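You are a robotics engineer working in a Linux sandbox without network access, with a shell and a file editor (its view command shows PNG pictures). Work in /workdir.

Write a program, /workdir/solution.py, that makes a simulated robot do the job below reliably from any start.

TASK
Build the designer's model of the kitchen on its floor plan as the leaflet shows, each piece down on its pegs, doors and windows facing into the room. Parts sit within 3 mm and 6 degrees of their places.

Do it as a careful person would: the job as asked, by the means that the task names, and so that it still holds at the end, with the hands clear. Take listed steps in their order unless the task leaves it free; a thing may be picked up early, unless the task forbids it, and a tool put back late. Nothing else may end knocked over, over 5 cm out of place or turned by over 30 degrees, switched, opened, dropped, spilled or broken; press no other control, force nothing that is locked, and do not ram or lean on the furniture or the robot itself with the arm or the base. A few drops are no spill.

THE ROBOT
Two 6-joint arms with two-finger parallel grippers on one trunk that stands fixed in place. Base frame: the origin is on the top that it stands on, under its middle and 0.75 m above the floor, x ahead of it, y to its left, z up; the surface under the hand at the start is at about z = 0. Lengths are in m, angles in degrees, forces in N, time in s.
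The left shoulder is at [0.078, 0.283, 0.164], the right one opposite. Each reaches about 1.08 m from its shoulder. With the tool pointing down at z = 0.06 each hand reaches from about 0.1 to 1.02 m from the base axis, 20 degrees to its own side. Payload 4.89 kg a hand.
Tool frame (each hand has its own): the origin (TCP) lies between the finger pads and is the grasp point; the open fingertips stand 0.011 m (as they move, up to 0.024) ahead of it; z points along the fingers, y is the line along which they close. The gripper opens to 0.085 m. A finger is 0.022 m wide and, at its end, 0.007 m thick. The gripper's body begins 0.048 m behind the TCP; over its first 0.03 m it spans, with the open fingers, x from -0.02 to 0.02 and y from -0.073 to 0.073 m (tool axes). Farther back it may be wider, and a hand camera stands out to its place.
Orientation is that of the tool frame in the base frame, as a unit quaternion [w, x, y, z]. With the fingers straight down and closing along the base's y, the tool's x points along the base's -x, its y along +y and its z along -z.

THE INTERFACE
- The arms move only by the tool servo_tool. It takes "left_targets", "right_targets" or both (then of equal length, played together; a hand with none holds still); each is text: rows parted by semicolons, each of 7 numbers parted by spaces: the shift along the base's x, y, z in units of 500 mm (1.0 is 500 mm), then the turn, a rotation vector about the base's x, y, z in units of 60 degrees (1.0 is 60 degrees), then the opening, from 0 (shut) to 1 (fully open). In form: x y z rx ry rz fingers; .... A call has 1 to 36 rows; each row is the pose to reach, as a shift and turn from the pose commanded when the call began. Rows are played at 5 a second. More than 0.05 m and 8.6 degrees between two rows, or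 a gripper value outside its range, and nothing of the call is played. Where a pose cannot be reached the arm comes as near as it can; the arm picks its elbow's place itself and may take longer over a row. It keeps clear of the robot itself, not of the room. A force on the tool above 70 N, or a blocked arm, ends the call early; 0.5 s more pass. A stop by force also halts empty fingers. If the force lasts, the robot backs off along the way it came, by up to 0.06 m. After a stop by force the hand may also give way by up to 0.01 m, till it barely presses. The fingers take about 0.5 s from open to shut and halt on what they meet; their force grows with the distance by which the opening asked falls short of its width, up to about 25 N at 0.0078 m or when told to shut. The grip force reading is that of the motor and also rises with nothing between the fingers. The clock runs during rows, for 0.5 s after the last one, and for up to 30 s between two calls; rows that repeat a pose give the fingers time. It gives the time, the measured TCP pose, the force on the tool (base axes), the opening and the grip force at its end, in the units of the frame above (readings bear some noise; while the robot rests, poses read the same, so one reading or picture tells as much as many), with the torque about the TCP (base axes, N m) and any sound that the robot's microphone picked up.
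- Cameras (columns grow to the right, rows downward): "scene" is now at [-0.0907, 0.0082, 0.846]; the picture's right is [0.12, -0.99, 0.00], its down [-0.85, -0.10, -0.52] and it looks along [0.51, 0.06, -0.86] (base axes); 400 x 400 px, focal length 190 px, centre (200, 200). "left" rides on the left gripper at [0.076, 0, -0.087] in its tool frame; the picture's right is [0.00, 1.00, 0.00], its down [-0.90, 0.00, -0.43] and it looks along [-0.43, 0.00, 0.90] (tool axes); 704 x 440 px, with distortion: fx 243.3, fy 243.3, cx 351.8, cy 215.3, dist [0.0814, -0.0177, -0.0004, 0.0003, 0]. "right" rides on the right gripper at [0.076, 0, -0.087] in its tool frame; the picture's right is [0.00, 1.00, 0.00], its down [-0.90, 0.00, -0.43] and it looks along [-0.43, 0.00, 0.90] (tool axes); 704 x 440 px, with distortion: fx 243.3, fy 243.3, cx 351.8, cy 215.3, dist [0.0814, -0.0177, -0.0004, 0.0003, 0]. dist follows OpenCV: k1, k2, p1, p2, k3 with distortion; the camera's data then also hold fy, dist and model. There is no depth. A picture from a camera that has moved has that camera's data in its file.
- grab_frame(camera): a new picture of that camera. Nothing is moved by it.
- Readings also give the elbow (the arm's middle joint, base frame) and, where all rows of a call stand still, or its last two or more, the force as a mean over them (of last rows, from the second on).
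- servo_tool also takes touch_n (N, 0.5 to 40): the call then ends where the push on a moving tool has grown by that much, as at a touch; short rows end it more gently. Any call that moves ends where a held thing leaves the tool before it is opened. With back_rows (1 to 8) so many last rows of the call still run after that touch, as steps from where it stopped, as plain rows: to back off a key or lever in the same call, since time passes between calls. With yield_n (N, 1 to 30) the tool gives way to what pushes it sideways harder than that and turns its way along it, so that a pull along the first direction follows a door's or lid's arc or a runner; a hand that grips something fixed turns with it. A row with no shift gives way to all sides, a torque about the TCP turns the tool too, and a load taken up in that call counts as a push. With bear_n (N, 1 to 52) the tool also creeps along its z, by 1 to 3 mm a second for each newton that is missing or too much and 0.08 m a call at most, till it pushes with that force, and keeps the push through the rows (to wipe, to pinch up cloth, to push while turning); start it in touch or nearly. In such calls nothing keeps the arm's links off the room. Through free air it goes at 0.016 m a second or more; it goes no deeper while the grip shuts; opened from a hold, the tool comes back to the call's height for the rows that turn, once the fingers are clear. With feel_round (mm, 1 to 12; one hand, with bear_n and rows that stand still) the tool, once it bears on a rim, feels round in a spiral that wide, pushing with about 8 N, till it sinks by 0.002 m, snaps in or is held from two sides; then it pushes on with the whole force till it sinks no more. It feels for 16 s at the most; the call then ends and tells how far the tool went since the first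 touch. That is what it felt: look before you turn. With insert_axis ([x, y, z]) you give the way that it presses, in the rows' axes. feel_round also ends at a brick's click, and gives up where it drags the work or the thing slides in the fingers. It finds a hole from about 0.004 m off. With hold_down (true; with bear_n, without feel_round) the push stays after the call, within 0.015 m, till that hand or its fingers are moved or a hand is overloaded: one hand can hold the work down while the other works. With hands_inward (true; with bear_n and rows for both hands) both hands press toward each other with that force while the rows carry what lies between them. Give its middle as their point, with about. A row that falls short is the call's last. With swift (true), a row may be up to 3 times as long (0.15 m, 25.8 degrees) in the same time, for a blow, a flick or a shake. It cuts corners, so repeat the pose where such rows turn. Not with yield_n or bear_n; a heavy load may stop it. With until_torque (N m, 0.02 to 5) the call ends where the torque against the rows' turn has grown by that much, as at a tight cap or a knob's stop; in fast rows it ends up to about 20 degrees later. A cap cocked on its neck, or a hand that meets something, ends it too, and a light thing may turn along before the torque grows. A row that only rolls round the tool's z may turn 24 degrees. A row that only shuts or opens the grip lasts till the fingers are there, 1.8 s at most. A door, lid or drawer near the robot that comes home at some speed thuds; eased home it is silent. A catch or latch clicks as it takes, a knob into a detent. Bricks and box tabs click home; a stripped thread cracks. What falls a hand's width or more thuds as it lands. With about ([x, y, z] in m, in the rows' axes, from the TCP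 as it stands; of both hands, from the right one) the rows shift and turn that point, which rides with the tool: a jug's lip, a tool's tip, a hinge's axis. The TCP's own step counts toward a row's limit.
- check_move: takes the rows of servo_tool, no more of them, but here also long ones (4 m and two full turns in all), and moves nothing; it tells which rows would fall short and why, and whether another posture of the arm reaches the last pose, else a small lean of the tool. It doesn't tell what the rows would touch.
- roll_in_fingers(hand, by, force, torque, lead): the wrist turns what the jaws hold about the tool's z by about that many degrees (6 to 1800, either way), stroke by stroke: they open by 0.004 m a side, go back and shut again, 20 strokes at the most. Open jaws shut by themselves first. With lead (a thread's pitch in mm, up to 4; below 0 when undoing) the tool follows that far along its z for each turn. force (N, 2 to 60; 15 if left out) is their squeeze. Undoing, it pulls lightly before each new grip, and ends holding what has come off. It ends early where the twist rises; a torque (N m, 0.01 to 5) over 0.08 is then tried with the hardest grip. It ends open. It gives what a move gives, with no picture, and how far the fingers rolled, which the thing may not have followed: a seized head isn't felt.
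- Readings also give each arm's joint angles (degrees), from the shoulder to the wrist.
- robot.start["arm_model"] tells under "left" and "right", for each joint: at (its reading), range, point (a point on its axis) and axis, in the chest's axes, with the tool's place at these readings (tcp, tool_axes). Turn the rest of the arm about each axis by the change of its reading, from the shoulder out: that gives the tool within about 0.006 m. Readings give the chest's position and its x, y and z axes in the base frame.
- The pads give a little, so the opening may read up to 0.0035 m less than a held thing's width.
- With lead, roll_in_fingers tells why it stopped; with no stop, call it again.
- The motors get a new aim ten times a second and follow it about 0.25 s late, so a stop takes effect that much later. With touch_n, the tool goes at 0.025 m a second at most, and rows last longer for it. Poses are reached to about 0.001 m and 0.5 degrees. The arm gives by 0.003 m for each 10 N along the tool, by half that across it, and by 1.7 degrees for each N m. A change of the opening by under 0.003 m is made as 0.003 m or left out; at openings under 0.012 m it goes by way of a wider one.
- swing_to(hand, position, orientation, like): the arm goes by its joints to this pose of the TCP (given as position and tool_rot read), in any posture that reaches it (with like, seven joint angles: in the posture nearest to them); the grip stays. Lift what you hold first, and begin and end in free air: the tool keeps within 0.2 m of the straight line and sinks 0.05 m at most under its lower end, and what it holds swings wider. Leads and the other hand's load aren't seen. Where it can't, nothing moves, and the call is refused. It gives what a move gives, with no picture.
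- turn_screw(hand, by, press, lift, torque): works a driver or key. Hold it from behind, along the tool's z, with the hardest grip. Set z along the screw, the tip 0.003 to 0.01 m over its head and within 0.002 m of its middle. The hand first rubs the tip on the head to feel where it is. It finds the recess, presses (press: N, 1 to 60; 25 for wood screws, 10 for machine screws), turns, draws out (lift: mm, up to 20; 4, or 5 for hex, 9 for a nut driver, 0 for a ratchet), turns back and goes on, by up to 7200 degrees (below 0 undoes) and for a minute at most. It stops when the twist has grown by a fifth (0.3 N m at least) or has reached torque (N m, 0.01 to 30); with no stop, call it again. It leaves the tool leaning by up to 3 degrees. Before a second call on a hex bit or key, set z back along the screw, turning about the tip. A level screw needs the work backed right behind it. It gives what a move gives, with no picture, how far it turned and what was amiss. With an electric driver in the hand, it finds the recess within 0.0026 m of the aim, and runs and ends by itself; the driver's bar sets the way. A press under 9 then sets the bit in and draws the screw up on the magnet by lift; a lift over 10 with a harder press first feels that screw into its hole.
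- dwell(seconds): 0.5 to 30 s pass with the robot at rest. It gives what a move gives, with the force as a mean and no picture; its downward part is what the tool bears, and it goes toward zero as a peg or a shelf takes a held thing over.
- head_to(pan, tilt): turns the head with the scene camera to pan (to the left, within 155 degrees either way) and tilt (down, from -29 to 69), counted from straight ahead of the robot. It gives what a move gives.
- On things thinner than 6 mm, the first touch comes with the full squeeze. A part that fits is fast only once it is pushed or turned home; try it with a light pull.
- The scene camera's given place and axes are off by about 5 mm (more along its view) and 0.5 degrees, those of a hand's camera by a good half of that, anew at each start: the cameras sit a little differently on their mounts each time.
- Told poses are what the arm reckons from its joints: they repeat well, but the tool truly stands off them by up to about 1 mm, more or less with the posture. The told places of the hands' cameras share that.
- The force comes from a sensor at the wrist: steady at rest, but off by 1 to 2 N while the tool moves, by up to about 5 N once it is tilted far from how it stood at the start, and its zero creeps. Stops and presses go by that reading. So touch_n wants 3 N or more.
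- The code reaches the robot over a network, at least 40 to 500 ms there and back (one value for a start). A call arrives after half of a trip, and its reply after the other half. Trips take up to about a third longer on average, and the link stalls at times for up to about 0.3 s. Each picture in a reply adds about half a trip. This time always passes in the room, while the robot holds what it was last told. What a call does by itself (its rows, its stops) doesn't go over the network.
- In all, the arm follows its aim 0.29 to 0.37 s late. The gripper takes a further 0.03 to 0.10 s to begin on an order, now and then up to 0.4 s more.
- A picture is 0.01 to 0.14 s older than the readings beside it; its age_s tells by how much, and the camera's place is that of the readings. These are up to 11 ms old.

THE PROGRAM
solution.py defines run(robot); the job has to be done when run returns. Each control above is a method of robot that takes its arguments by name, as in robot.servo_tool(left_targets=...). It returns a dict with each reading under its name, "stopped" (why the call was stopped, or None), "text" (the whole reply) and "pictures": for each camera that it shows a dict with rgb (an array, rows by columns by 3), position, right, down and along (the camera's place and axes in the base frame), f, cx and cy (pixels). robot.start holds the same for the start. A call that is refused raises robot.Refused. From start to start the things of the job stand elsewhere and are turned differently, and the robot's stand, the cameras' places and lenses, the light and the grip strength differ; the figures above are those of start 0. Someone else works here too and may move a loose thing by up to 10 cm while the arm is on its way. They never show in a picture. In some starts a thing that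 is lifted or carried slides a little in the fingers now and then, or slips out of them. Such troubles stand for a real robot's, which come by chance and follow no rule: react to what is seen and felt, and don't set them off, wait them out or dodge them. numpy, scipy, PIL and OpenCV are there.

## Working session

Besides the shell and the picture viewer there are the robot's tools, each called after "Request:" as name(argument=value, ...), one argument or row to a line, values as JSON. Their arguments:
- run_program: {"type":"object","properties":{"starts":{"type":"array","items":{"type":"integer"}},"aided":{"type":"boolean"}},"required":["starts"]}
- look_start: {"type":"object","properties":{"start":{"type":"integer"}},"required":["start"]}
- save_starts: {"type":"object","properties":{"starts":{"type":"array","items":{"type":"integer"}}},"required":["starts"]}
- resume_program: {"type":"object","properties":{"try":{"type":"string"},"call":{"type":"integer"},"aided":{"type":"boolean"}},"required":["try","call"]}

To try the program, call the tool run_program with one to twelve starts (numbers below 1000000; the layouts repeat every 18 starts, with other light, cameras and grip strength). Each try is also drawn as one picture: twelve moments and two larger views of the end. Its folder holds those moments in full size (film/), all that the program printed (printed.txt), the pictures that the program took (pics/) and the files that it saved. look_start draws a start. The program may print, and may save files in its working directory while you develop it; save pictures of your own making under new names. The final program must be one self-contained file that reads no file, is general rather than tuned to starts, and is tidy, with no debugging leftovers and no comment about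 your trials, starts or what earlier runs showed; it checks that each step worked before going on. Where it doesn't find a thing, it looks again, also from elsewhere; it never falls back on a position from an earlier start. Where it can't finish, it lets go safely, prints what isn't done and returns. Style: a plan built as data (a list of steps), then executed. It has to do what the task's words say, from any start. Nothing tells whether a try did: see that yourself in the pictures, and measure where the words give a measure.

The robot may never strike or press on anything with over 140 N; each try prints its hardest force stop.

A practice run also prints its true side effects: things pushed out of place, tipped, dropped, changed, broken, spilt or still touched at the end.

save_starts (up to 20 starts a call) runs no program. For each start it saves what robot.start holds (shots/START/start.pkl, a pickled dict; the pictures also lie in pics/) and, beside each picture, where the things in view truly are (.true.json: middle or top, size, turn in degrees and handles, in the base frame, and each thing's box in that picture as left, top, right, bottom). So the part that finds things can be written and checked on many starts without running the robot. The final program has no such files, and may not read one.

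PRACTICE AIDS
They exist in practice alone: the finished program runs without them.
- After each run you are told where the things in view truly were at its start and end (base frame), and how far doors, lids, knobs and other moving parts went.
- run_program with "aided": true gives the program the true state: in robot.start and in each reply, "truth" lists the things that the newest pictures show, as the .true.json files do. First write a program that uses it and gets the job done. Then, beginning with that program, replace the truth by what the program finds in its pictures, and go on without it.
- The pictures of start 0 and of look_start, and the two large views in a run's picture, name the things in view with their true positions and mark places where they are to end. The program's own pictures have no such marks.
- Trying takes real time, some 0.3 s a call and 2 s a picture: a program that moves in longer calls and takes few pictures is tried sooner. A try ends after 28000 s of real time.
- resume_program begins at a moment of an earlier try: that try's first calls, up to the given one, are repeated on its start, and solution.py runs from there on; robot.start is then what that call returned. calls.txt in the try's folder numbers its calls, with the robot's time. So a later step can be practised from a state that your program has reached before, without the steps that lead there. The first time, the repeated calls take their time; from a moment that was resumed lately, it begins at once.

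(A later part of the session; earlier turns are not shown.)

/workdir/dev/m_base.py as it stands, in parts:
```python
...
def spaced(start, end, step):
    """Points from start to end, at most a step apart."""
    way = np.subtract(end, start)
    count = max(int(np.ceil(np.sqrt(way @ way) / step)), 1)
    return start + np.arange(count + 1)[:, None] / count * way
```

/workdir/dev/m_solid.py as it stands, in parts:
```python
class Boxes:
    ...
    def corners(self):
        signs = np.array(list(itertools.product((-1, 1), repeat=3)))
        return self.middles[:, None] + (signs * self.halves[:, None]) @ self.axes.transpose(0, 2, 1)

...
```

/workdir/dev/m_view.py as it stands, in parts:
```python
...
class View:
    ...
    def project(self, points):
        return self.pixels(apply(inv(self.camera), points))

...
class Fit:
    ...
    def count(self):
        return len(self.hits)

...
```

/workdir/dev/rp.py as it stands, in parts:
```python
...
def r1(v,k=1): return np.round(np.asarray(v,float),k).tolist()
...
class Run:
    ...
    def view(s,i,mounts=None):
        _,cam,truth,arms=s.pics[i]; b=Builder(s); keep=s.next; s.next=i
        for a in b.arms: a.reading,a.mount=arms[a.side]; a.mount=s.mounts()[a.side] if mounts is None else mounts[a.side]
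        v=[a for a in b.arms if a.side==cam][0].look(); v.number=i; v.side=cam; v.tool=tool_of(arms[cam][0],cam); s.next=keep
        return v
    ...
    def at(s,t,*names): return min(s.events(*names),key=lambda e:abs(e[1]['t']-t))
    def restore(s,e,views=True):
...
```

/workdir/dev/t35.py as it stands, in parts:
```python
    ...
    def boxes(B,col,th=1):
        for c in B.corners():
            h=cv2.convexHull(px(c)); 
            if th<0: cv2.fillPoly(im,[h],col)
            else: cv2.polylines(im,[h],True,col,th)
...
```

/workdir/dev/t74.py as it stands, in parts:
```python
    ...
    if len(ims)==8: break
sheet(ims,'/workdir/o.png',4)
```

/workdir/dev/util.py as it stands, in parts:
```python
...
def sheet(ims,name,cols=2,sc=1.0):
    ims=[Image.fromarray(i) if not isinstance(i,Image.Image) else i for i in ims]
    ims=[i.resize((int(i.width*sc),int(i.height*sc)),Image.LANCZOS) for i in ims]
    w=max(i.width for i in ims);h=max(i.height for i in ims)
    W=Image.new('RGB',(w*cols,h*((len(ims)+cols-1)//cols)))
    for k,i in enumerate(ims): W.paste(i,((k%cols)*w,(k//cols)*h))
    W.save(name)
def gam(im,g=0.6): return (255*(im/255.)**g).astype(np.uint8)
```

View /workdir/runs/018_start7/film.png

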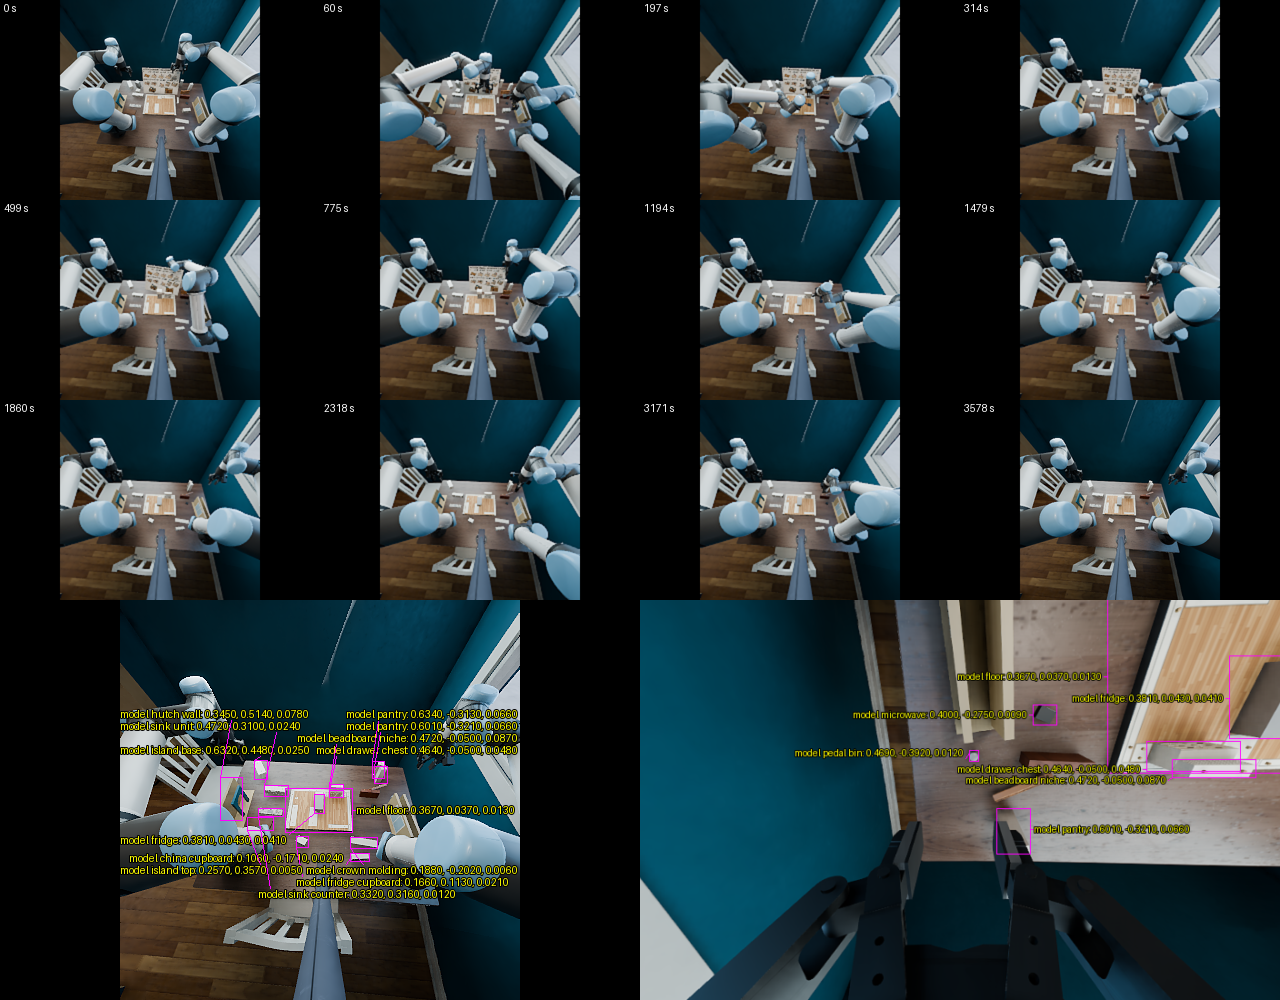

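```bash
cd /workdir && cat dev/t65.py; head -3 runs/018_start7/calls.txt | cut -c1-300; python dev/t65.py 018_start7 438 535 2>&1 | cut -c1-220 | head -70
```

```text
from rp import *
R=Run(sys.argv[1]); t0,t1=map(float,sys.argv[2:4])
for e in R.log:
    if e[0]!='pic' and t0<e[1]['t']<t1:
        a=e[1]['arms']; r=a['right']['reading']; l=a['left']['reading']
        print(e[0],round(e[1]['t']),e[1]['pic'],e[2][:1],'R',r1(r['right_position'],3),r1(r['right_joint angles'],0),'L',r1(l['left_position'],2),r1(l['left_joint angles'],0))
1 1.3 s servo_tool
2 2.7 s servo_tool
3 4.0 s servo_tool
stands 438 59 ['fridge cupboard'] R [0.331, 0.044, 0.133] [64.0, 21.0, 0.0, 126.0, 176.0, 135.0, -128.0] L [0.46, 0.04, 0.19] [29.0, 10.0, 0.0, 103.0, 113.0, 90.0, 120.0]
mend 438 59 [] R [0.331, 0.044, 0.133] [64.0, 21.0, 0.0, 126.0, 176.0, 135.0, -128.0] L [0.46, 0.04, 0.19] [29.0, 10.0, 0.0, 103.0, 113.0, 90.0, 120.0]
face 438 59 ['pantry'] R [0.331, 0.044, 0.133] [64.0, 21.0, 0.0, 126.0, 176.0, 135.0, -128.0] L [0.46, 0.04, 0.19] [29.0, 10.0, 0.0, 103.0, 113.0, 90.0, 120.0]
note 465 60 [59] R [0.736, -0.158, 0.066] [18.0, 47.0, 0.0, 65.0, 100.0, 112.0, 43.0] L [0.44, 0.42, 0.32] [-21.0, -19.0, 0.0, 109.0, 91.0, 90.0, -21.0]
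plan 465 60 ['pantry'] R [0.736, -0.158, 0.066] [18.0, 47.0, 0.0, 65.0, 100.0, 112.0, 43.0] L [0.44, 0.42, 0.32] [-21.0, -19.0, 0.0, 109.0, 91.0, 90.0, -21.0]
pick 465 60 ['pantry'] R [0.736, -0.158, 0.066] [18.0, 47.0, 0.0, 65.0, 100.0, 112.0, 43.0] L [0.44, 0.42, 0.32] [-21.0, -19.0, 0.0, 109.0, 91.0, 90.0, -21.0]
approach 465 60 ['pantry'] R [0.736, -0.158, 0.066] [18.0, 47.0, 0.0, 65.0, 100.0, 112.0, 43.0] L [0.44, 0.42, 0.32] [-21.0, -19.0, 0.0, 109.0, 91.0, 90.0, -21.0]
note 480 61 [60] R [0.653, -0.216, 0.172] [3.0, 38.0, 0.0, 63.0, 69.0, 81.0, 14.0] L [0.44, 0.42, 0.32] [-21.0, -19.0, 0.0, 109.0, 91.0, 90.0, -21.0]
mend 480 61 [] R [0.653, -0.216, 0.172] [3.0, 38.0, 0.0, 63.0, 69.0, 81.0, 14.0] L [0.44, 0.42, 0.32] [-21.0, -19.0, 0.0, 109.0, 91.0, 90.0, -21.0]
examine 480 61 ['pantry'] R [0.653, -0.216, 0.172] [3.0, 38.0, 0.0, 63.0, 69.0, 81.0, 14.0] L [0.44, 0.42, 0.32] [-21.0, -19.0, 0.0, 109.0, 91.0, 90.0, -21.0]
note 486 62 [61] R [0.624, -0.335, 0.187] [-5.0, 13.0, 0.0, 99.0, 111.0, 91.0, 33.0] L [0.44, 0.42, 0.32] [-21.0, -19.0, 0.0, 109.0, 91.0, 90.0, -21.0]
note 493 63 [62] R [0.774, -0.208, 0.187] [6.0, 35.0, 0.0, 67.0, 104.0, 89.0, 68.0] L [0.44, 0.42, 0.32] [-21.0, -19.0, 0.0, 109.0, 91.0, 90.0, -21.0]
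face 493 63 ['pantry'] R [0.774, -0.208, 0.187] [6.0, 35.0, 0.0, 67.0, 104.0, 89.0, 68.0] L [0.44, 0.42, 0.32] [-21.0, -19.0, 0.0, 109.0, 91.0, 90.0, -21.0]
mend 499 63 [] R [0.737, -0.164, 0.067] [17.0, 47.0, 0.0, 66.0, 101.0, 112.0, 42.0] L [0.44, 0.42, 0.32] [-21.0, -19.0, 0.0, 109.0, 91.0, 90.0, -21.0]
face 499 63 ['pantry'] R [0.737, -0.164, 0.067] [17.0, 47.0, 0.0, 66.0, 101.0, 112.0, 42.0] L [0.44, 0.42, 0.32] [-21.0, -19.0, 0.0, 109.0, 91.0, 90.0, -21.0]
mend 504 63 [] R [0.75, -0.198, 0.06] [13.0, 51.0, 0.0, 58.0, 90.0, 109.0, 59.0] L [0.44, 0.42, 0.32] [-21.0, -19.0, 0.0, 109.0, 91.0, 90.0, -21.0]
face 504 63 ['pantry'] R [0.75, -0.198, 0.06] [13.0, 51.0, 0.0, 58.0, 90.0, 109.0, 59.0] L [0.44, 0.42, 0.32] [-21.0, -19.0, 0.0, 109.0, 91.0, 90.0, -21.0]
note 514 64 [63] R [0.736, -0.277, 0.064] [-8.0, 36.0, 0.0, 86.0, 114.0, 66.0, -32.0] L [0.44, 0.42, 0.32] [-21.0, -19.0, 0.0, 109.0, 91.0, 90.0, -21.0]
mend 514 64 [] R [0.736, -0.277, 0.064] [-8.0, 36.0, 0.0, 86.0, 114.0, 66.0, -32.0] L [0.44, 0.42, 0.32] [-21.0, -19.0, 0.0, 109.0, 91.0, 90.0, -21.0]
examine 514 64 ['pantry'] R [0.736, -0.277, 0.064] [-8.0, 36.0, 0.0, 86.0, 114.0, 66.0, -32.0] L [0.44, 0.42, 0.32] [-21.0, -19.0, 0.0, 109.0, 91.0, 90.0, -21.0]
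note 522 65 [64] R [0.764, -0.268, 0.186] [2.0, 32.0, 0.0, 72.0, 105.0, 91.0, -40.0] L [0.44, 0.42, 0.32] [-21.0, -19.0, 0.0, 109.0, 91.0, 90.0, -21.0]
note 532 66 [65] R [0.528, -0.214, 0.187] [8.0, 5.0, 0.0, 109.0, 113.0, 89.0, 126.0] L [0.44, 0.42, 0.32] [-21.0, -19.0, 0.0, 109.0, 91.0, 90.0, -21.0]
```

```bash
cd /workdir/dev && cat m_plan.py m_body.py
```

```text
# ----------------------------------------------------------------------------
# Room to move in: clear poses, ways and places to look from
# ----------------------------------------------------------------------------

# The table, and the walls and chairs round it.
BOUNDS = Boxes.spanning((-1000, 1500, -1000, 1000, -100, 0), (-1000, 1500, -1000, -770, 0, 1500),
                        (-1000, 1500, 770, 1000, 0, 1500), (1000, 1500, -1000, 1000, 0, 1500),
                        (-1000, -160, -210, 360, 0, 210))
TRAVEL_GAP, TIGHT_GAP, LINK_GAP, SELF_GAP, SPARE_GAP = np.array([14, 1, 4, 22, 8]) * MM
SAFE_HEIGHT, HIGHEST = 0.21, 0.46
FINGER_SWEEP = Boxes.spanning((-11, 11, -25, 25, -30, 25), (-11, 11, -42, 42, -30, 20))
SIGHTS = unit(np.array([(-0.33, 0, 1), (-0.12, 0.55, 1), (-0.12, -0.55, 1), (0.05, 0, 1)]))


class Room:
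    """What one arm has to keep clear of, with a load (in the tool's frame) and at a width, or at any width."""

    def __init__(self, arm, things, other_tool=None, load=Boxes(), width=None):
        self.arm, self.things, self.load = arm, things + BOUNDS, load
        self.hand = FINGER_SWEEP + hand_at(pose(), FULL_OPENING) if width is None else hand_at(pose(), width)
        self.other_hand, self.other_links = arm.other.body(other_tool)

    def reaches(self, tool, spare=0.0):
        """Whether the arm reaches a pose without its links coming near anything, itself included."""
        posture = self.arm.posture(tool)
        if posture is None or abs(posture.twist) > 170:
            return False
        moving, inner = posture.moving, posture.foot + posture.upper
        hand, load = self.hand.at(tool), self.load.at(tool)
        return (min(inner.gap(posture.wrist), inner.gap(hand)) > SELF_GAP + spare
                and moving.gap(self.things) > LINK_GAP + spare
                and min(moving.gap(self.other_links), moving.gap(self.other_hand), self.other_links.gap(hand),
                        (hand + load).gap(self.other_hand)) > SELF_GAP + spare
                and (inner + self.other_links).gap(load) > TIGHT_GAP)

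    def clear(self, tool, gap=TRAVEL_GAP, load_gap=None):
        """Whether the arm reaches a pose and its hand and load leave a gap to everything there."""
        load_gap = gap if load_gap is None else load_gap
        return (self.hand.at(tool).gap(self.things, gap) >= gap
                and self.load.at(tool).gap(self.things, abs(load_gap)) >= load_gap and self.reaches(tool))

    def passable(self, start, end, gap=TRAVEL_GAP, load_gap=None):
        if self.arm.posture(start) is None or self.arm.posture(end) is None:
            return False
        poses = self.arm.between(start, end, 12 * MM, 5)
        if not all(self.clear(poses[k], gap, load_gap) for k in np.argsort(np.arange(len(poses)) % 5, kind="stable")):
            return False
        twists = [self.arm.posture(tool).twist for tool in [start] + poses]
        return np.abs(np.diff(twists)).max() < 30

    def above(self, tool):
        """The first pose straight above a pose at which the hand and its load are well clear of all things."""
        while tool[2, 3] < HIGHEST and (self.hand + self.load).at(tool).gap(self.things, TRAVEL_GAP) < TRAVEL_GAP:
            tool = shifted(tool, 4 * MM * Z)
        return tool

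    def plain_way(self, start, goal, lowest):
        """Straight to a goal, or up, across as low as is clear, and down; or None."""
        if min(start[2, 3], goal[2, 3]) >= lowest - MM and self.clear(start) and self.passable(start, goal):
            return [goal]
        for height in np.arange(max(start[2, 3], goal[2, 3], lowest), HIGHEST, 15 * MM):
            first, last = (shifted(end, (height - end[2, 3]) * Z) for end in (start, goal))
            if self.clear(first) and self.clear(last) and self.passable(first, last):
                upright = all(self.passable(*leg, TIGHT_GAP, -TIGHT_GAP) for leg in ((start, first), (goal, last)))
                return [first, last, goal] if upright else None
        return None

    def escape(self, start):
        """Small steps from a tight corner till the hand gets straight to the open space before the arm; or None."""
        start = self.above(start)
        if not self.reaches(start):
            return None
        yaw, lean = self.arm.yaw_and_lean(start)
        first, steps = np.r_[start[:3, 3], yaw, lean[:2]], np.array([0.025, 0.025, 0.025, 15, 10, 10])
        hub = np.array([0.36, -0.27 * self.arm.inward, 0.33, np.clip(self.arm.posture(start).twist, -150, 150), 0, 0])
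        queue, ways = [(0, (0,) * 6, ())], {(): [start]}
        for _ in range(1200):
            _, node, parent = heapq.heappop(queue)
            at = first + steps * node
            tool = tool_pose(at[:3], at[3], (*at[4:], 0))
            if node not in ways and self.passable(ways[parent][-1], tool):
                ways[node] = ways[parent] + [tool]
                if self.passable(tool, tool_pose(hub[:3], hub[3])):
                    return ways[node] + [tool_pose(hub[:3], hub[3])]
                for move in (*np.eye(6, dtype=int), *-np.eye(6, dtype=int)):
                    left = np.linalg.norm(((at - hub) / steps + move) * [1, 1, 1, 0.4, 0.4, 0.4])
                    heapq.heappush(queue, (left, tuple(node + move), node))
            if not queue:
                break
        return None

    def way(self, start, goal, lowest=0.0):
        """The corners of a clear way to a goal, or None."""
        if not self.reaches(goal) or any(np.allclose(goal, barred, atol=0.02) for barred in self.arm.barred):
            return None
        corners = self.plain_way(start, goal, lowest)
        if corners is None:
            out, back = self.escape(start), self.escape(goal)
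            if not (out and back and self.passable(out[-1], back[-1])):
                return None
            rest, corners = out[1:] + back[::-1], out[:1]
            while rest:
                skip = next((k for k in range(len(rest) - 1, 0, -1) if self.passable(corners[-1], rest[k])), 0)
                corners, rest = corners + [rest[skip]], rest[skip + 1:]
            corners.append(goal)
        return [corner for corner, before in zip(corners, [start] + corners) if not np.allclose(corner, before, atol=0.2 * MM)]

    def vantages(self, points, normals, blockers, distances, earlier, headroom=0.0, squareness=1):
        """Clear tool poses, with the hand above a height, for a picture of points that face along normals.

        The best comes first; slanting looks, the more so with squareness, and places near the eyes of
        earlier pictures count for less.
        """
        target, start, options = points.mean(0), self.arm.aim, []
        start_yaw, _ = self.arm.yaw_and_lean(start)
        for distance, height, bearing in itertools.product(distances, (35, 48, 62, 78), range(0, 360, 20)):
            eye = target + distance * turn(bearing * Z) @ turn(-height * Y) @ X
            rays = points - eye
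            facing = np.maximum(-(unit(rays) * normals).sum(1), 0)
            worth = facing ** squareness / (rays ** 2).sum(1) * ~blockers.hide(eye, points)
            for former in earlier:
                worth *= np.clip(np.linalg.norm(unit(eye - target) - unit(former - target)), 0.05, 1)
            for sight in SIGHTS if worth.any() else ():
                tool = tool_seeing(eye, target, sight)
                if self.arm.posture(tool) is not None:
                    x, y, z = (rays @ tool[:3, :3]).T
                    framed = (np.abs(y) < 1.2 * z) & (-0.75 * z < x) & (x < 0.27 * z)
                    yaw, lean = self.arm.yaw_and_lean(tool)
                    effort = abs(yaw - start_yaw) / 900 + np.linalg.norm(lean) / 200 + np.linalg.norm(tool[:3, 3] - start[:3, 3]) / 2
                    options.append((worth @ framed / (1 + effort), tool))
        return (tool for merit, tool in sorted(options, key=lambda option: -option[0])
                if merit > 0 and self.hand.at(tool).corners()[..., 2].min() > headroom
                and self.clear(tool, 20 * MM) and self.reaches(tool, SPARE_GAP))


def tool_seeing(eye, target, sight):
    """The least leaning tool pose whose camera, at the eye, has the target along a line of the tool's frame."""
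    wanted, level = unit(target - eye), DOWN @ sight
    yaw = np.degrees(np.arctan2(wanted[1], wanted[0]) - np.arctan2(level[1], level[0]))
    level = turn(yaw * Z) @ level
    tool = tool_pose((0, 0, 0), yaw, unit(np.cross(level, wanted)) * np.degrees(np.arccos(min(1, level @ wanted))))
    return shifted(tool, eye - tool[:3, :3] @ CAMERA_AT)


# ----------------------------------------------------------------------------
# The robot's shape
# ----------------------------------------------------------------------------

DOWN = np.diag([-1.0, 1.0, -1.0])
FULL_OPENING = 0.085
WRIST_BEHIND_TCP, WRIST_ASIDE, WRIST_LINK = 0.242, 0.134, 0.1
UPPER_ARM, FOREARM, SHOULDER_SWEEP = 0.425, 0.392, 0.23
CAMERA_AT = np.array([0.076, 0, -0.087])
HEAD_POST = Boxes.spanning((-160, 35, -45, 45, 0, 60), (-160, -25, -14, 14, 0, 900))


def tool_pose(position, yaw, lean=(0, 0, 0)):
    """The tool pointing down, turned by yaw and then leaned by a rotation vector."""
    return pose(position, turn(lean) @ turn(yaw * Z) @ DOWN)


def fingertip_reach(width):
    """How far the fingertips stand ahead of the TCP at an opening."""
    return np.sqrt(0.0571 ** 2 - (0.0376 - (FULL_OPENING - width) / 2) ** 2) - 0.0323


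@functools.lru_cache(maxsize=None)
def hand_boxes(width_mm):
    """The gripper in the tool frame: the two pads first, the camera and its stalk last."""
    half, tip = width_mm / 2, fingertip_reach(width_mm * MM) / MM
    knee = (59, -62 - 0.58 * half)
    bars = [((half + 3.5, tip - 34.5), (half + 3.5, tip - 3.5), 7, 22),
            ((half + 10, tip - 40), (half + 10, tip - 9), 6, 15),
            ((half + 8, tip - 43), (half + 24.5, tip - 52), 13, 28),
            ((half + 7.5, tip - 44), (12.7, -79), 12, 39),
            ((half + 24.5, tip - 52), knee, 13, 28),
            (knee, (30, -86), 14, 20)]
    boxes = Boxes()
    for start, end, thickness, breadth in bars:
        for side in (1, -1):
            ends = np.array([(0, side * y, z) for y, z in (start, end)]) * MM
            way = unit(ends[1] - ends[0])
            size = breadth * MM, thickness * MM, np.linalg.norm(ends[1] - ends[0]) + thickness * MM
            boxes += Boxes(ends.mean(0), np.column_stack([X, np.cross(way, X), way]), np.divide(size, 2))
    return boxes + Boxes.spanning((-15, 15, -22, 22, -104, -49), (-15, 15, -42, 42, -104, -66),
                                  (-38, 38, -38, 38, -160, -102), (-58, -37, -17, 17, -123, -82),
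                                  (37, 66, -4, 4, -126, -104), (62, 97, -12, 12, -118, -81))


def hand_at(tool, width):
    return hand_boxes(round(width / MM)).at(tool)


@dataclass
class Posture:
    """How an arm stands for a tool pose: its plane's heading, its wrist's turn and its links."""
    heading: float
    twist: float
    foot: Balls
    upper: Balls
    fore: Balls
    wrist: Balls

    @property
    def moving(self):
        return self.upper + self.fore + self.wrist

    @property
    def links(self):
        return self.foot + self.moving


def tubes(*parts):
    """Balls along tubes, each given by its two ends and its radius."""
    chains = [spaced(start, end, 0.5 * radius) for start, end, radius in parts]
    return Balls(np.vstack(chains), np.repeat([part[2] for part in parts], [len(chain) for chain in chains]))


def posture_for(shoulder, tool):
    """The elbow-up posture that reaches a tool pose, or None."""
    inward = -np.sign(shoulder[1])
    along = tool[:3, 2]
    wrist = tool[:3, 3] - WRIST_BEHIND_TCP * along
    offset = wrist - shoulder
    radius = np.hypot(*offset[:2])
    if radius < WRIST_ASIDE + 0.01:
        return None
    heading = np.arctan2(offset[1], offset[0]) - inward * np.arcsin(WRIST_ASIDE / radius)
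    ahead = np.array([np.cos(heading), np.sin(heading), 0])
    across = np.cross(Z, ahead)
    aside = inward * across
    hinge = unit(np.cross(along, across))
    twist = np.degrees(np.arctan2(np.cross(hinge, tool[:3, 0]) @ along, -hinge @ tool[:3, 0]))
    fore_end = wrist - WRIST_LINK * hinge - WRIST_ASIDE * aside
    chord = fore_end - shoulder
    length = np.linalg.norm(chord)
    if not 0.123 < length < UPPER_ARM + FOREARM - 0.01:
        return None
    part = (length ** 2 + UPPER_ARM ** 2 - FOREARM ** 2) / (2 * length)
    elbow = (shoulder + part * unit(chord)
             + np.sqrt(UPPER_ARM ** 2 - part ** 2) * np.cross(unit(chord), across))
    foot = tubes((shoulder * [1, 1, -0.2], shoulder * [1, 1, -0.15], 0.082),
                 (shoulder * [1, 1, 0.2], shoulder + 0.02 * Z, 0.062))
    upper = tubes((shoulder, shoulder + 0.155 * aside, 0.06),
                  (shoulder + 0.138 * aside, elbow + 0.138 * aside, 0.055),
                  (elbow + 0.165 * aside, elbow + 0.01 * aside, 0.062))
    fore_part = elbow + 0.64 * (fore_end - elbow)
    outer = tubes((fore_part, fore_end, 0.043),
                  (fore_end - 0.02 * aside, fore_end + WRIST_ASIDE * aside, 0.043),
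                  (wrist - (WRIST_LINK + 0.03) * hinge, wrist, 0.043),
                  (wrist - 0.03 * along, wrist + 0.08 * along, 0.043))
    return Posture(np.degrees(heading), twist, foot, upper, tubes((elbow, fore_part, 0.043)), outer)
```

```bash
cd /workdir/dev && cat m_site.py m_detect.py
```

```text
# ----------------------------------------------------------------------------
# What stands on the table
# ----------------------------------------------------------------------------

PLATE = Boxes.spanning((*PLATE_SPAN, 0, PLATE_TOP))
PLATE_PEGS = Boxes.spanning((*PLATE_SPAN, PLATE_TOP, PLATE_TOP + PEG))
TABLE_SPAN, TABLE_EDGE = (-0.2, 0.8, -0.66, 0.66), -0.1
MOST_VIEWS = 50


@functools.lru_cache(maxsize=None)
def model_outline(built):
    """The plate, the footprints that are still bare, and the pieces of the steps that are done."""
    bare = [step.footprint for step in PLAN if step.at[2] == PLATE_TOP and step not in built]
    plate = plate_outline(bare)
    plate.solid = PLATE
    return sum((step.kind.outline.at(step.pose) for step in built), plate)


class Site:
    def __init__(self, floor, leaflet, views):
        self.floor, self.leaflet, self.views = floor, LEAFLET_SOLID.at(leaflet), views
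        self.built, self.loose, self.bare_racks = (), [], Boxes()
        self.doubtful = []       # weak finds, which may be worth a closer look
        self.phantoms = []       # finds that a closer look proved false
        self.lost = []           # pieces that have gone from where they were
        self.alarms = []         # the kinds that seemed to have moved, and from where
        self.floor_lost = False

    @property
    def model(self):
        return model_outline(self.built)

    def sights(self, but=None):
        """What may hide something from a camera."""
        return self.leaflet + self.model.solid.at(self.floor) + solid_of(p for p in self.loose if p is not but)

    def things(self, but=None):
        """What an arm has to keep clear of."""
        racks = sum((piece.rack for piece in self.loose), self.bare_racks)
        return self.sights(but) + racks + PLATE_PEGS.at(self.floor) + HEAD_POST

    def missing(self):
        """The kinds of the pieces that are neither built nor known to lie somewhere."""
        kinds = [step.kind for step in PLAN if step not in self.built]
        for piece in self.loose:
            kinds.remove(piece.kind)
        return kinds

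    def on_plate(self, point):
        return PLATE.at(self.floor).distances(point * [1, 1, 0]).min() < 10 * MM

    def may_be(self, piece):
        """Whether a find is a new one, and stands where there is room for it."""
        model = sum((step.kind.blocks.at(step.pose) for step in self.built), PLATE).at(self.floor)
        return (piece.middle[0] > TABLE_EDGE and piece.fits_among(self.loose)
                and not piece.overlaps(self.leaflet + model + HEAD_POST)
                and not any(false.kind is piece.kind and np.linalg.norm(false.middle - piece.middle) < 12 * MM
                            for false in self.phantoms))

    def candidates(self, kind, grid, lying):
        """Where the views suggest a piece of a kind: as it is laid out or, with lying, in any other way."""
        rests = [(RACK_TOP * kind.racked, np.eye(3))]
        if lying:
            rests += itertools.product((0, (PLATE_TOP + 2) * MM), (np.eye(3), turn(90 * X), turn(90 * Y)))
        former = [piece for piece in self.lost if piece.kind is kind]
        fallen, found = any(piece.tumbled for piece in former), []
        for index, (level, attitude) in enumerate(rests):
            pieces = [Piece(kind, frame, level=index == 0, tumbled=fallen or index > 0)
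                      for frame in guesses(kind, self.views, grid, level, attitude)]
            pieces = [p for p in pieces if self.may_be(p) and (level > RACK_TOP) == self.on_plate(p.middle)]
            found += pieces[:5 if lying else 14]
        things = self.things() + BOUNDS
        for piece in former:
            for drop in np.arange(0, piece.solid.corners()[..., 2].min() + 2 * MM, 4 * MM):
                under = Piece(kind, shifted(piece.pose, -drop * Z), level=False, tumbled=piece.tumbled)
                if under.solid.gap(things) < 4 * MM and self.may_be(under):
                    found.append(under)
        return with_variants(found)

    def detect(self, span, lying):
        """Look through the views for the missing pieces in a span of the table."""
        grid, wanted = grid_over(*span), self.missing()
        candidates = [piece for kind in dict.fromkeys(wanted) for piece in self.candidates(kind, grid, lying)]
        chosen, self.doubtful = choose_pieces(candidates, wanted, self.views, self.sights(), self.may_be)
        for piece in chosen:
            piece.sure = piece.share > SURE_SHARE
        self.loose += chosen

    def refit(self, piece, views):
        """Give a piece that pose near its own which some views bear out best."""
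        self.loose.remove(piece)
        kind, others = piece.kind, self.sights()
        grid = grid_over(*span_round(piece.middle, kind.half.max() + 0.06))
        places = guesses(kind, views, grid, max(piece.middle[2] - abs(piece.up @ kind.half), 0), piece.attitude, 6)
        rivals = with_variants(replace(piece, pose=place, faced=False) for place in [piece.pose, *places])
        for find in [piece, *rivals]:
            fit_loose(find, views, others)
            find.share *= self.may_be(find)
        best = max(rivals, key=lambda rival: rival.share * (np.linalg.norm(rival.middle - piece.middle) < 0.05))
        if best.share > piece.share + 0.02:
            vars(piece).update(vars(best))
        self.loose.append(piece)

    def next_unsure(self):
        """The tallest find that wants a closer look, else the best weak one of a missing kind; or None."""
        unsure = [piece for piece in self.loose if not piece.sure]
        if unsure:
            return max(unsure, key=lambda piece: piece.middle[2])
        for piece in self.doubtful:
            if piece.share > FAINT_SHARE and piece.kind in self.missing() and self.may_be(piece):
                self.loose.append(piece)
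                return piece
        return None

    def headroom(self):
        """The height over which a hand can meet no piece whose place is still unknown."""
        kinds = self.missing() + [piece.kind for piece in self.loose if not piece.sure]
        return max((kind.size[2] * MM + 0.035 for kind in kinds), default=0.0)

    def take(self, piece):
        self.loose = [other for other in self.loose if other is not piece]
        self.bare_racks += piece.rack

    def lose(self, piece):
        """Give up what was known of a piece's place, and the views that still show it there."""
        self.take(piece)
        self.lost.append(piece)
        self.views = []

    def doubt(self, piece):
        """Keep a piece's place only as a guess, which fresh views have to bear out."""
        self.lose(piece)
        self.loose.append(piece)
        piece.sure = False

    def note(self, view):
        """Keep a view, and let it confirm and sharpen the poses of the loose pieces near it."""
        def near(piece, reach):
            return piece.sure and np.linalg.norm(piece.middle - view.eye) < reach and nearest_views([view], piece.middle, 1)

        excused = [kind for kind, eye in self.alarms if np.linalg.norm(eye - view.eye) < 0.02]
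        moved = [piece for piece in self.loose
                 if piece.kind not in excused and near(piece, 0.34) and has_moved(piece, view, self.sights(piece))]
        for piece in moved:
            self.alarms.append((piece.kind, view.eye))
            self.doubt(piece)
        self.views = self.views[1 - MOST_VIEWS:] + [view]
        if moved:
            raise Trouble(f"the {moved[0].kind.name} isn't where it was")
        for piece in self.loose:
            if near(piece, 0.27):
                fit_loose(piece, self.views, self.sights(piece))

    def fit_model(self, views, floor, cargo=Boxes()):
        others = cargo.grown(2 * MM) + self.leaflet + solid_of(self.loose)
        return fit_pose(self.model, views, floor, (3 * MM, 3 * MM, MM, 0.2, 0.2, 1), (6, 4, 2.5, 1.5, 1.5), others)

    def register(self, view, cargo, follow):
        """Move a view's camera to where the model says that it is; with follow, move the model first.

        Returns the move.
        """
        fit = self.fit_model([view], self.floor, cargo)
        self.floor_lost = fit.share < 0.5
        if self.floor_lost:
            raise Trouble("the floor plan isn't where it was")
        if follow:
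            self.floor = flat_pose(*fit.pose[:2, 3], 0, yaw_of(fit.pose))
        move = self.floor @ inv(fit.pose)
        view.camera = move @ view.camera
        return move

    def find_floor(self, views):
        """Find the plate again, near where it was."""
        size = np.ptp(np.reshape(PLATE_SPAN, (2, 2)), axis=1)
        places = spot_tops(views, grid_over(*span_round(self.floor[:3, 3], 0.34)), PLATE_TOP * MM, *size, 6)
        places = [place @ flat_pose(0, 0, 0, 180 * (place[:3, 0] @ self.floor[:3, 0] < 0)) for place in places]
        fit = max((self.fit_model(views, place) for place in [self.floor, *places]), key=lambda fit: fit.share)
        self.floor, self.floor_lost = flat_pose(*fit.pose[:2, 3], 0, yaw_of(fit.pose)), fit.share < 0.5

    def blind_spots(self, arms):
        """Bare places on the table, those that the views show least first."""
        spots = np.array([(x, y, 0.02) for x in np.arange(0, 0.76, 0.05) for y in np.arange(-0.6, 0.61, 0.05)])
        spots = spots[np.min([np.linalg.norm(spots[:, :2] - arm.shoulder[:2], axis=1) for arm in arms], axis=0) > 0.12]
        spots = spots[self.things().distances(spots + 0.01 * Z).min(0) > 0]
        seen = sum((view.shows(view.project(spots)) * ~self.sights().hide(view.eye, spots)
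                    / ((spots - view.eye) ** 2).sum(1) for view in self.views), np.zeros(len(spots)))
        return spots[np.argsort(seen)]

    def resting_places(self, piece, attitude):
        """Poses for a piece in an attitude, on bare places near it that leave room for the fingers."""
        half = np.abs(attitude @ piece.kind.half)
        spots = np.array([(x, y, 0) for x in np.arange(0.2, 0.7, 0.025) for y in np.arange(-0.5, 0.51, 0.025)])
        room = self.things(piece).distances(spots + 10 * MM * Z).min(0) - np.hypot(*half[:2])
        awkward = np.linalg.norm(spots - piece.middle, axis=1) + 5 * np.maximum(0.045 - room, 0) + 0.2 * (spots[:, 0] < 0.27)
        resting = pose(half[2] * Z, attitude) @ pose(-piece.kind.middle)
        best = [spots[k] for k in np.argsort(awkward) if room[k] > 0.012][:16:4]
        return [flat_pose(*spot, yaw) @ resting for spot in best for yaw in range(0, 360, 30)]


# ----------------------------------------------------------------------------
# Finding the pieces
# ----------------------------------------------------------------------------

SURE_SHARE, LEAST_SHARE, FAINT_SHARE = 0.78, 0.68, 0.55
RACK_TOP, SLACK = 8 * MM, 0.5


@dataclass(eq=False)
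class Piece:
    kind: Kind
    pose: np.ndarray
    share: float = 0.0       # how much of its outline the pictures bore out
    sure: bool = False       # whether it is known to be there
    level: bool = True       # whether it rests flat on the table or on its strip
    tumbled: bool = False    # whether it may have any side up
    faced: bool = False      # whether its pose is known to be the right one of those that look alike

    @property
    def solid(self):
        return self.kind.solid.at(self.pose)

    @property
    def middle(self):
        return apply(self.pose, self.kind.middle)

    @property
    def up(self):
        """The axis of its own that points most nearly up."""
        axis = np.abs(self.pose[2, :3]).argmax()
        return np.sign(self.pose[2, axis]) * np.eye(3)[axis]

    @property
    def attitude(self):
        """Its axes if it rested flat, with that side up."""
        return turn(180 * X if self.up[2] < 0 else 90 * np.cross(self.up, Z))

    @property
    def rack(self):
        """The peg strip that it stands on, if any."""
        if not self.kind.racked or self.tumbled or self.pose[2, 3] < RACK_TOP / 2:
            return Boxes()
        x, y = (127, 26) if self.kind.size[0] > self.kind.size[1] else (26, 127)
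        return Boxes.spanning((-x, x, -y, y, -RACK_TOP / MM, PEG)).at(self.pose)

    def overlaps(self, solid):
        return self.kind.blocks.at(self.pose).gap(solid) < -2.5 * MM

    def fits_among(self, pieces):
        return not any(self.overlaps(other.solid) or self.overlaps(other.rack.widened(-8 * MM)) for other in pieces)


def solid_of(pieces):
    return sum((piece.solid for piece in pieces), Boxes())


def spot_tops(views, grid, height, width, depth, count):
    """Likely poses of a level rectangle of a size in mm at a height."""
    edges, found = edge_field(views, height, grid), []
    for yaw in np.arange(0, 180, 2 if max(width, depth) > 100 else 4):
        laid = Turned(edges, grid, yaw)
        sides = laid.sides(-width / 2, width / 2, -depth / 2, depth / 2)
        scores = sum(sides) / 8 + functools.reduce(np.minimum, sides) / 2
        rows, columns = np.nonzero((scores > 0.08) & (scores == cv2.dilate(scores, np.ones((5, 5)))))
        for k in np.argsort(-scores[rows, columns])[:count]:
            found.append((scores[rows[k], columns[k]], laid.place(rows[k], columns[k])))
    kept = []
    for _, place in sorted(found, key=lambda item: -item[0]):
        if len(kept) < count and all(np.linalg.norm(place[:2, 3] - other[:2, 3]) > 8 * MM for other in kept):
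            kept.append(place)
    return kept


def guesses(kind, views, grid, level, attitude=np.eye(3), count=30):
    """Where a piece of a kind may be, resting in an attitude on a level."""
    width, depth, height = np.abs(attitude @ kind.size)
    resting = pose((level + height * MM / 2) * Z, attitude) @ pose(-kind.middle)
    return [place @ resting for place in spot_tops(views, grid, level + height * MM, width, depth, count)]


def with_variants(pieces):
    """The pieces and, of those that aren't plain blocks, the lookalikes."""
    return [replace(piece, pose=frame) for piece in pieces
            for frame in (lookalikes(piece) if piece.kind.parts else [piece.pose])]


def span_round(point, reach):
    return np.repeat(point[:2], 2) + [-reach, reach, -reach, reach]


def nearest_views(views, point, count):
    showing = [view for view in views if view.shows(view.project(point[None]))[0]]
    return sorted(showing, key=lambda view: np.linalg.norm(view.eye - point))[:count]


def is_speckled(piece, views, others):
    face, spreads = Face(piece.kind, Z * np.sign(piece.pose[2, 2] + 0.5)), []
    for view in nearest_views(views, piece.middle, 3):
        colours, shown, _ = face.picture(piece.pose, view, others)
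        if shown.mean() > 0.3:
            spreads.append(np.median(np.abs(band_passed(colours.mean(2), shown))[shown]))
    return bool(spreads) and np.median(spreads) > 0.018


def settle(piece):
    """Lay a piece flat on the table if it seems to be very nearly so."""
    up, height = piece.pose[:3, :3] @ piece.up, abs(piece.up @ piece.kind.half)
    if up[2] > np.cos(np.radians(3)) and abs(piece.middle[2] - height) < 2.5 * MM:
        axes = turn(np.degrees(np.cross(up, Z))) @ piece.pose[:3, :3]
        piece.pose, piece.level = pose((*piece.middle[:2], height), axes) @ pose(-piece.kind.middle), True


def fit_loose(piece, views, others):
    """Move a piece to where the views show it, and rate the fit."""
    kind, upright = piece.kind, np.abs(piece.up)
    free = np.r_[1 - upright, upright] + 1e-3 if piece.level else 1
    fit = fit_pose(kind.outline, nearest_views(views, piece.middle, 7), piece.pose,
                   np.repeat([3 * MM, 4], 3) * free, (5, 3, 2, 1.5)[piece.level:], others, kind.middle, SLACK)
    piece.pose, piece.share = fit.pose, fit.merit
    if kind.speckled is not None and not piece.sure and is_speckled(piece, views, others) != kind.speckled:
        piece.share /= 2
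    if not piece.level:
        settle(piece)


def choose_pieces(candidates, wanted, views, known, may_be):
    """The candidates that fit best and don't overlap, one for each wanted kind; and the rest, the best first."""
    chosen = []
    for _ in range(3):
        for piece in candidates:
            fit_loose(piece, views, known + solid_of(other for other in chosen if not piece.overlaps(other.solid)))
        candidates = [piece for piece in candidates if piece.share > 0.4 and may_be(piece)]
        candidates.sort(key=lambda piece: -piece.share)
        chosen, open_kinds = [], list(wanted)
        for piece in candidates:
            if piece.share > LEAST_SHARE and piece.kind in open_kinds and piece.fits_among(chosen):
                chosen.append(piece)
                open_kinds.remove(piece.kind)
    return chosen, [piece for piece in candidates if piece not in chosen]


def has_moved(piece, view, others):
    """Whether a view shows that a piece isn't in its place, or shows it clearly better somewhere near."""
    def glance(frame, radii):
        return fit_pose(piece.kind.outline, [view], frame, (2 * MM, 2 * MM, MM, 0.2, 0.2, 2), radii, others,
                        piece.kind.middle)

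    here = glance(piece.pose, (3, 2, 1.5))
    if here.count < 20 or here.even_share > SURE_SHARE:
        return False
    places = guesses(piece.kind, [view], grid_over(*span_round(piece.middle, 0.18)), piece.pose[2, 3], count=12)
    places = [place for place in places if piece.up[2] > 0 and not Piece(piece.kind, place).overlaps(others)]
    rivals = [glance(place, (4, 2.5, 1.5)) for place in places[:6]]
    return here.even_share < 0.4 or any(rival.merit > here.even_share + 0.1 for rival in rivals
                                        if np.linalg.norm(rival.pose[:2, 3] - here.pose[:2, 3]) > 4 * MM)
```

```bash
cd /workdir && cat > dev/t75.py <<'EOF'
from rp import *
R=Run(sys.argv[1]); ims=[]
for i in map(int,sys.argv[2:]):
    v=R.view(i); im=gam(v.rgb.clip(0,255),1.0).copy()
    cv2.putText(im,str(i),(5,20),0,0.7,(255,255,0),2); ims.append(im)
sheet(ims,'/workdir/o.png',2,1.0)
EOF
python dev/t75.py 018_start7 59 60 61 62 63 64
```

```text
(no output)
```

View /workdir/o.png

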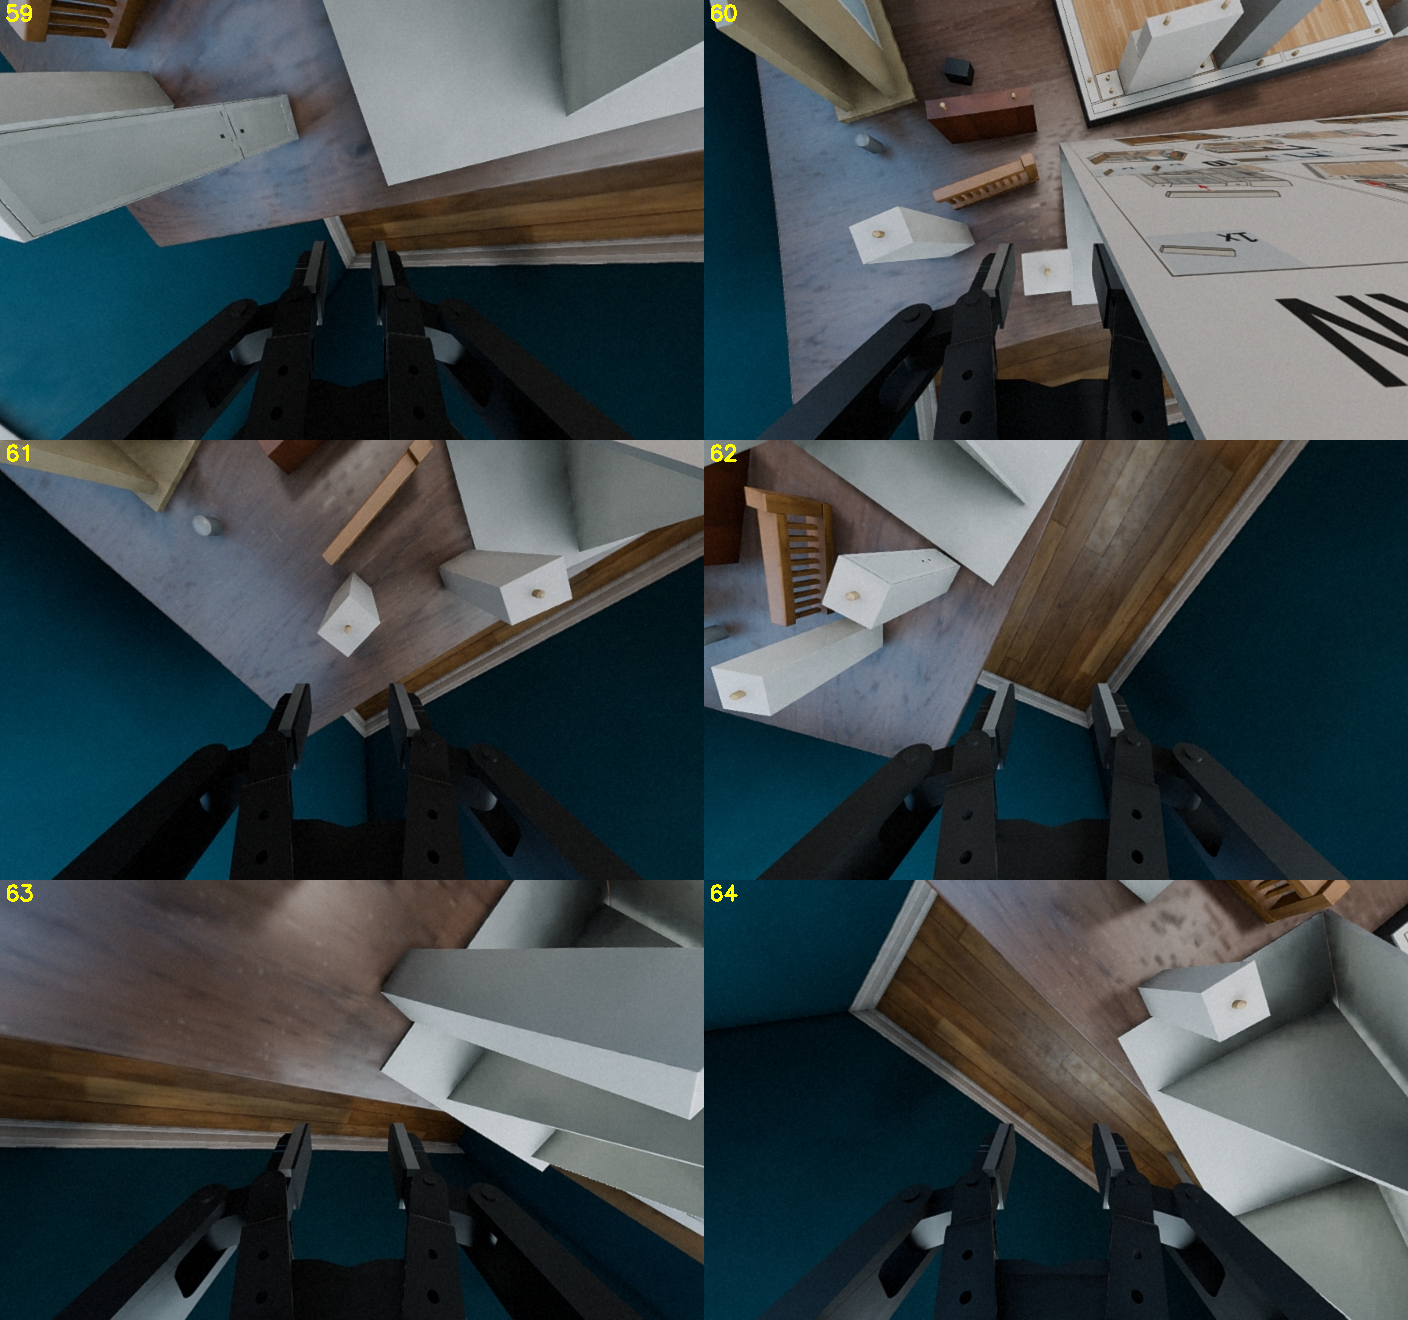

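```bash
cd /workdir && cat dev/m_floor.py && cat > dev/t76.py <<'EOF'
from rp import *
R=Run(sys.argv[1]); ims=[]
e=R.at(float(sys.argv[2]),'mend'); b=R.restore(e,False)
L=b.site.leaflet; print(r1(L.corners().reshape(-1,3).min(0),3),r1(L.corners().reshape(-1,3).max(0),3))
def draw(im,v,boxes,col):
    for c in boxes.corners():
        for i,j in itertools.combinations(range(8),2):
            if bin(i^j).count('1')==1:
                pts=spaced(c[i],c[j],0.002); d=(pts-v.eye)@v.camera[:3,2]
                for p in v.project(pts[d>0.02]):
                    if 0<=p[0]<im.shape[1]-1 and 0<=p[1]<im.shape[0]-1: im[int(p[1]):int(p[1])+2,int(p[0]):int(p[0])+2]=col
for i in map(int,sys.argv[3:]):
    v=R.view(i); im=gam(v.rgb.clip(0,255),1.0).copy(); draw(im,v,L,(255,0,0))
    cv2.putText(im,str(i),(5,20),0,0.7,(255,255,0),2); ims.append(im)
sheet(ims,'/workdir/o.png',2,1.0)
EOF
python dev/t76.py 018_start7 438 6 7 58 59 60 62
```

```text
# ----------------------------------------------------------------------------
# The floor plan and the leaflet
# ----------------------------------------------------------------------------

def rectangle(x0, x1, y0, y1, z):
    """The edges of a level rectangle, given in mm, counter-clockwise."""
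    corners = np.array([(x0, y0, z), (x1, y0, z), (x1, y1, z), (x0, y1, z)]) * MM
    return list(zip(corners, np.roll(corners, -1, axis=0)))


def plate_outline(footprints):
    """The floor plan's sheet, whose drawing is shrunk with it to lie just inside the plate's edges."""
    shrink = 1 - SHEET_INSET / np.abs(PLATE_SPAN)
    inked = [edge for span in footprints for edge in rectangle(*span * shrink, PLATE_TOP)]
    return Outline.of(rectangle(*PLATE_SPAN * shrink, PLATE_TOP), 4 * MM, RIM) + Outline.of(inked, 4 * MM, INK)


FOOTPRINTS = [step.footprint for step in PLAN if step.at[2] == PLATE_TOP]
LARGE_FOOTPRINTS = [(x0, x1, y0, y1) for x0, x1, y0, y1 in FOOTPRINTS if min(x1 - x0, y1 - y0) > 18 and max(x1 - x0, y1 - y0) > 40]
PLATE_ROUGH, PLATE_FINE = plate_outline(LARGE_FOOTPRINTS), plate_outline(FOOTPRINTS)
LEAFLET_LEAN = pose((0, 0, 6.5 * MM), turn(60 * X))
LEAFLET_OUTLINE = Outline.of(rectangle(-210, 210, 0, 269, 0), 8 * MM, RIM)
LEAFLET_SOLID = (Boxes.spanning((-211, 211, -2, 271, -8, 1)).at(LEAFLET_LEAN)
                 + Boxes.spanning((-211, 211, -2, 180, 0, 8), (-170, 170, 60, 180, 0, 100)))


def spot_plate(views):
    """The plate's rough pose: where its rim and its large footprints show best."""
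    grid = grid_over(-0.05, 0.75, -0.42, 0.42)
    edges, best = edge_field(views, PLATE_TOP * MM, grid), (-np.inf, None)
    for yaw in range(0, 360, 2):
        laid = Turned(edges, grid, yaw)
        scores = sum(sum(laid.sides(*span)) for span in [PLATE_SPAN, *LARGE_FOOTPRINTS])
        if scores.max() > best[0]:
            best = scores.max(), laid.place(*np.unravel_index(scores.argmax(), scores.shape))
    return best[1]


def calibrate(views, floor, mount):
    """The plate's pose and one camera's error on its mount, from views at several yaws and first guesses."""
    doubts = [10 * MM, 10 * MM, 3] + [4 * MM] * 3 + [0.5] * 3
    for outline, radii in (PLATE_ROUGH, (3, 2) if mount.any() else (10, 8, 5, 3)), (PLATE_FINE, (2, 1.5, 1.5)):
        def as_seen(values, view):
            return view.camera @ inv(nudged(view.told, mount + values[3:])) @ slid(floor, values)

        values, _, matches = fit_outline(outline, views, as_seen, doubts, radii)
        floor, mount = slid(floor, values), mount + values[3:]
    return floor, mount, share_hit(matches)


def find_leaflet(views, floor):
    """The pose of the leaflet's lower edge, looked for behind the plate."""
    best = -1, None
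    for x, y in itertools.product((-0.04, -0.013, 0.013, 0.04), (0.15, 0.175, 0.2)):
        guess = floor @ pose((x, y, 0))
        values, _, matches = fit_outline(LEAFLET_OUTLINE, views, lambda v, _: slid(guess, v) @ LEAFLET_LEAN,
                                         [0.03, 0.03, 6], (20, 12, 8, 5, 3))
        best = max(best, (share_hit(matches), slid(guess, values)), key=lambda found: found[0])
    return best[1]
[0.517, -0.171, 0.0] [0.7, 0.251, 0.242]
```

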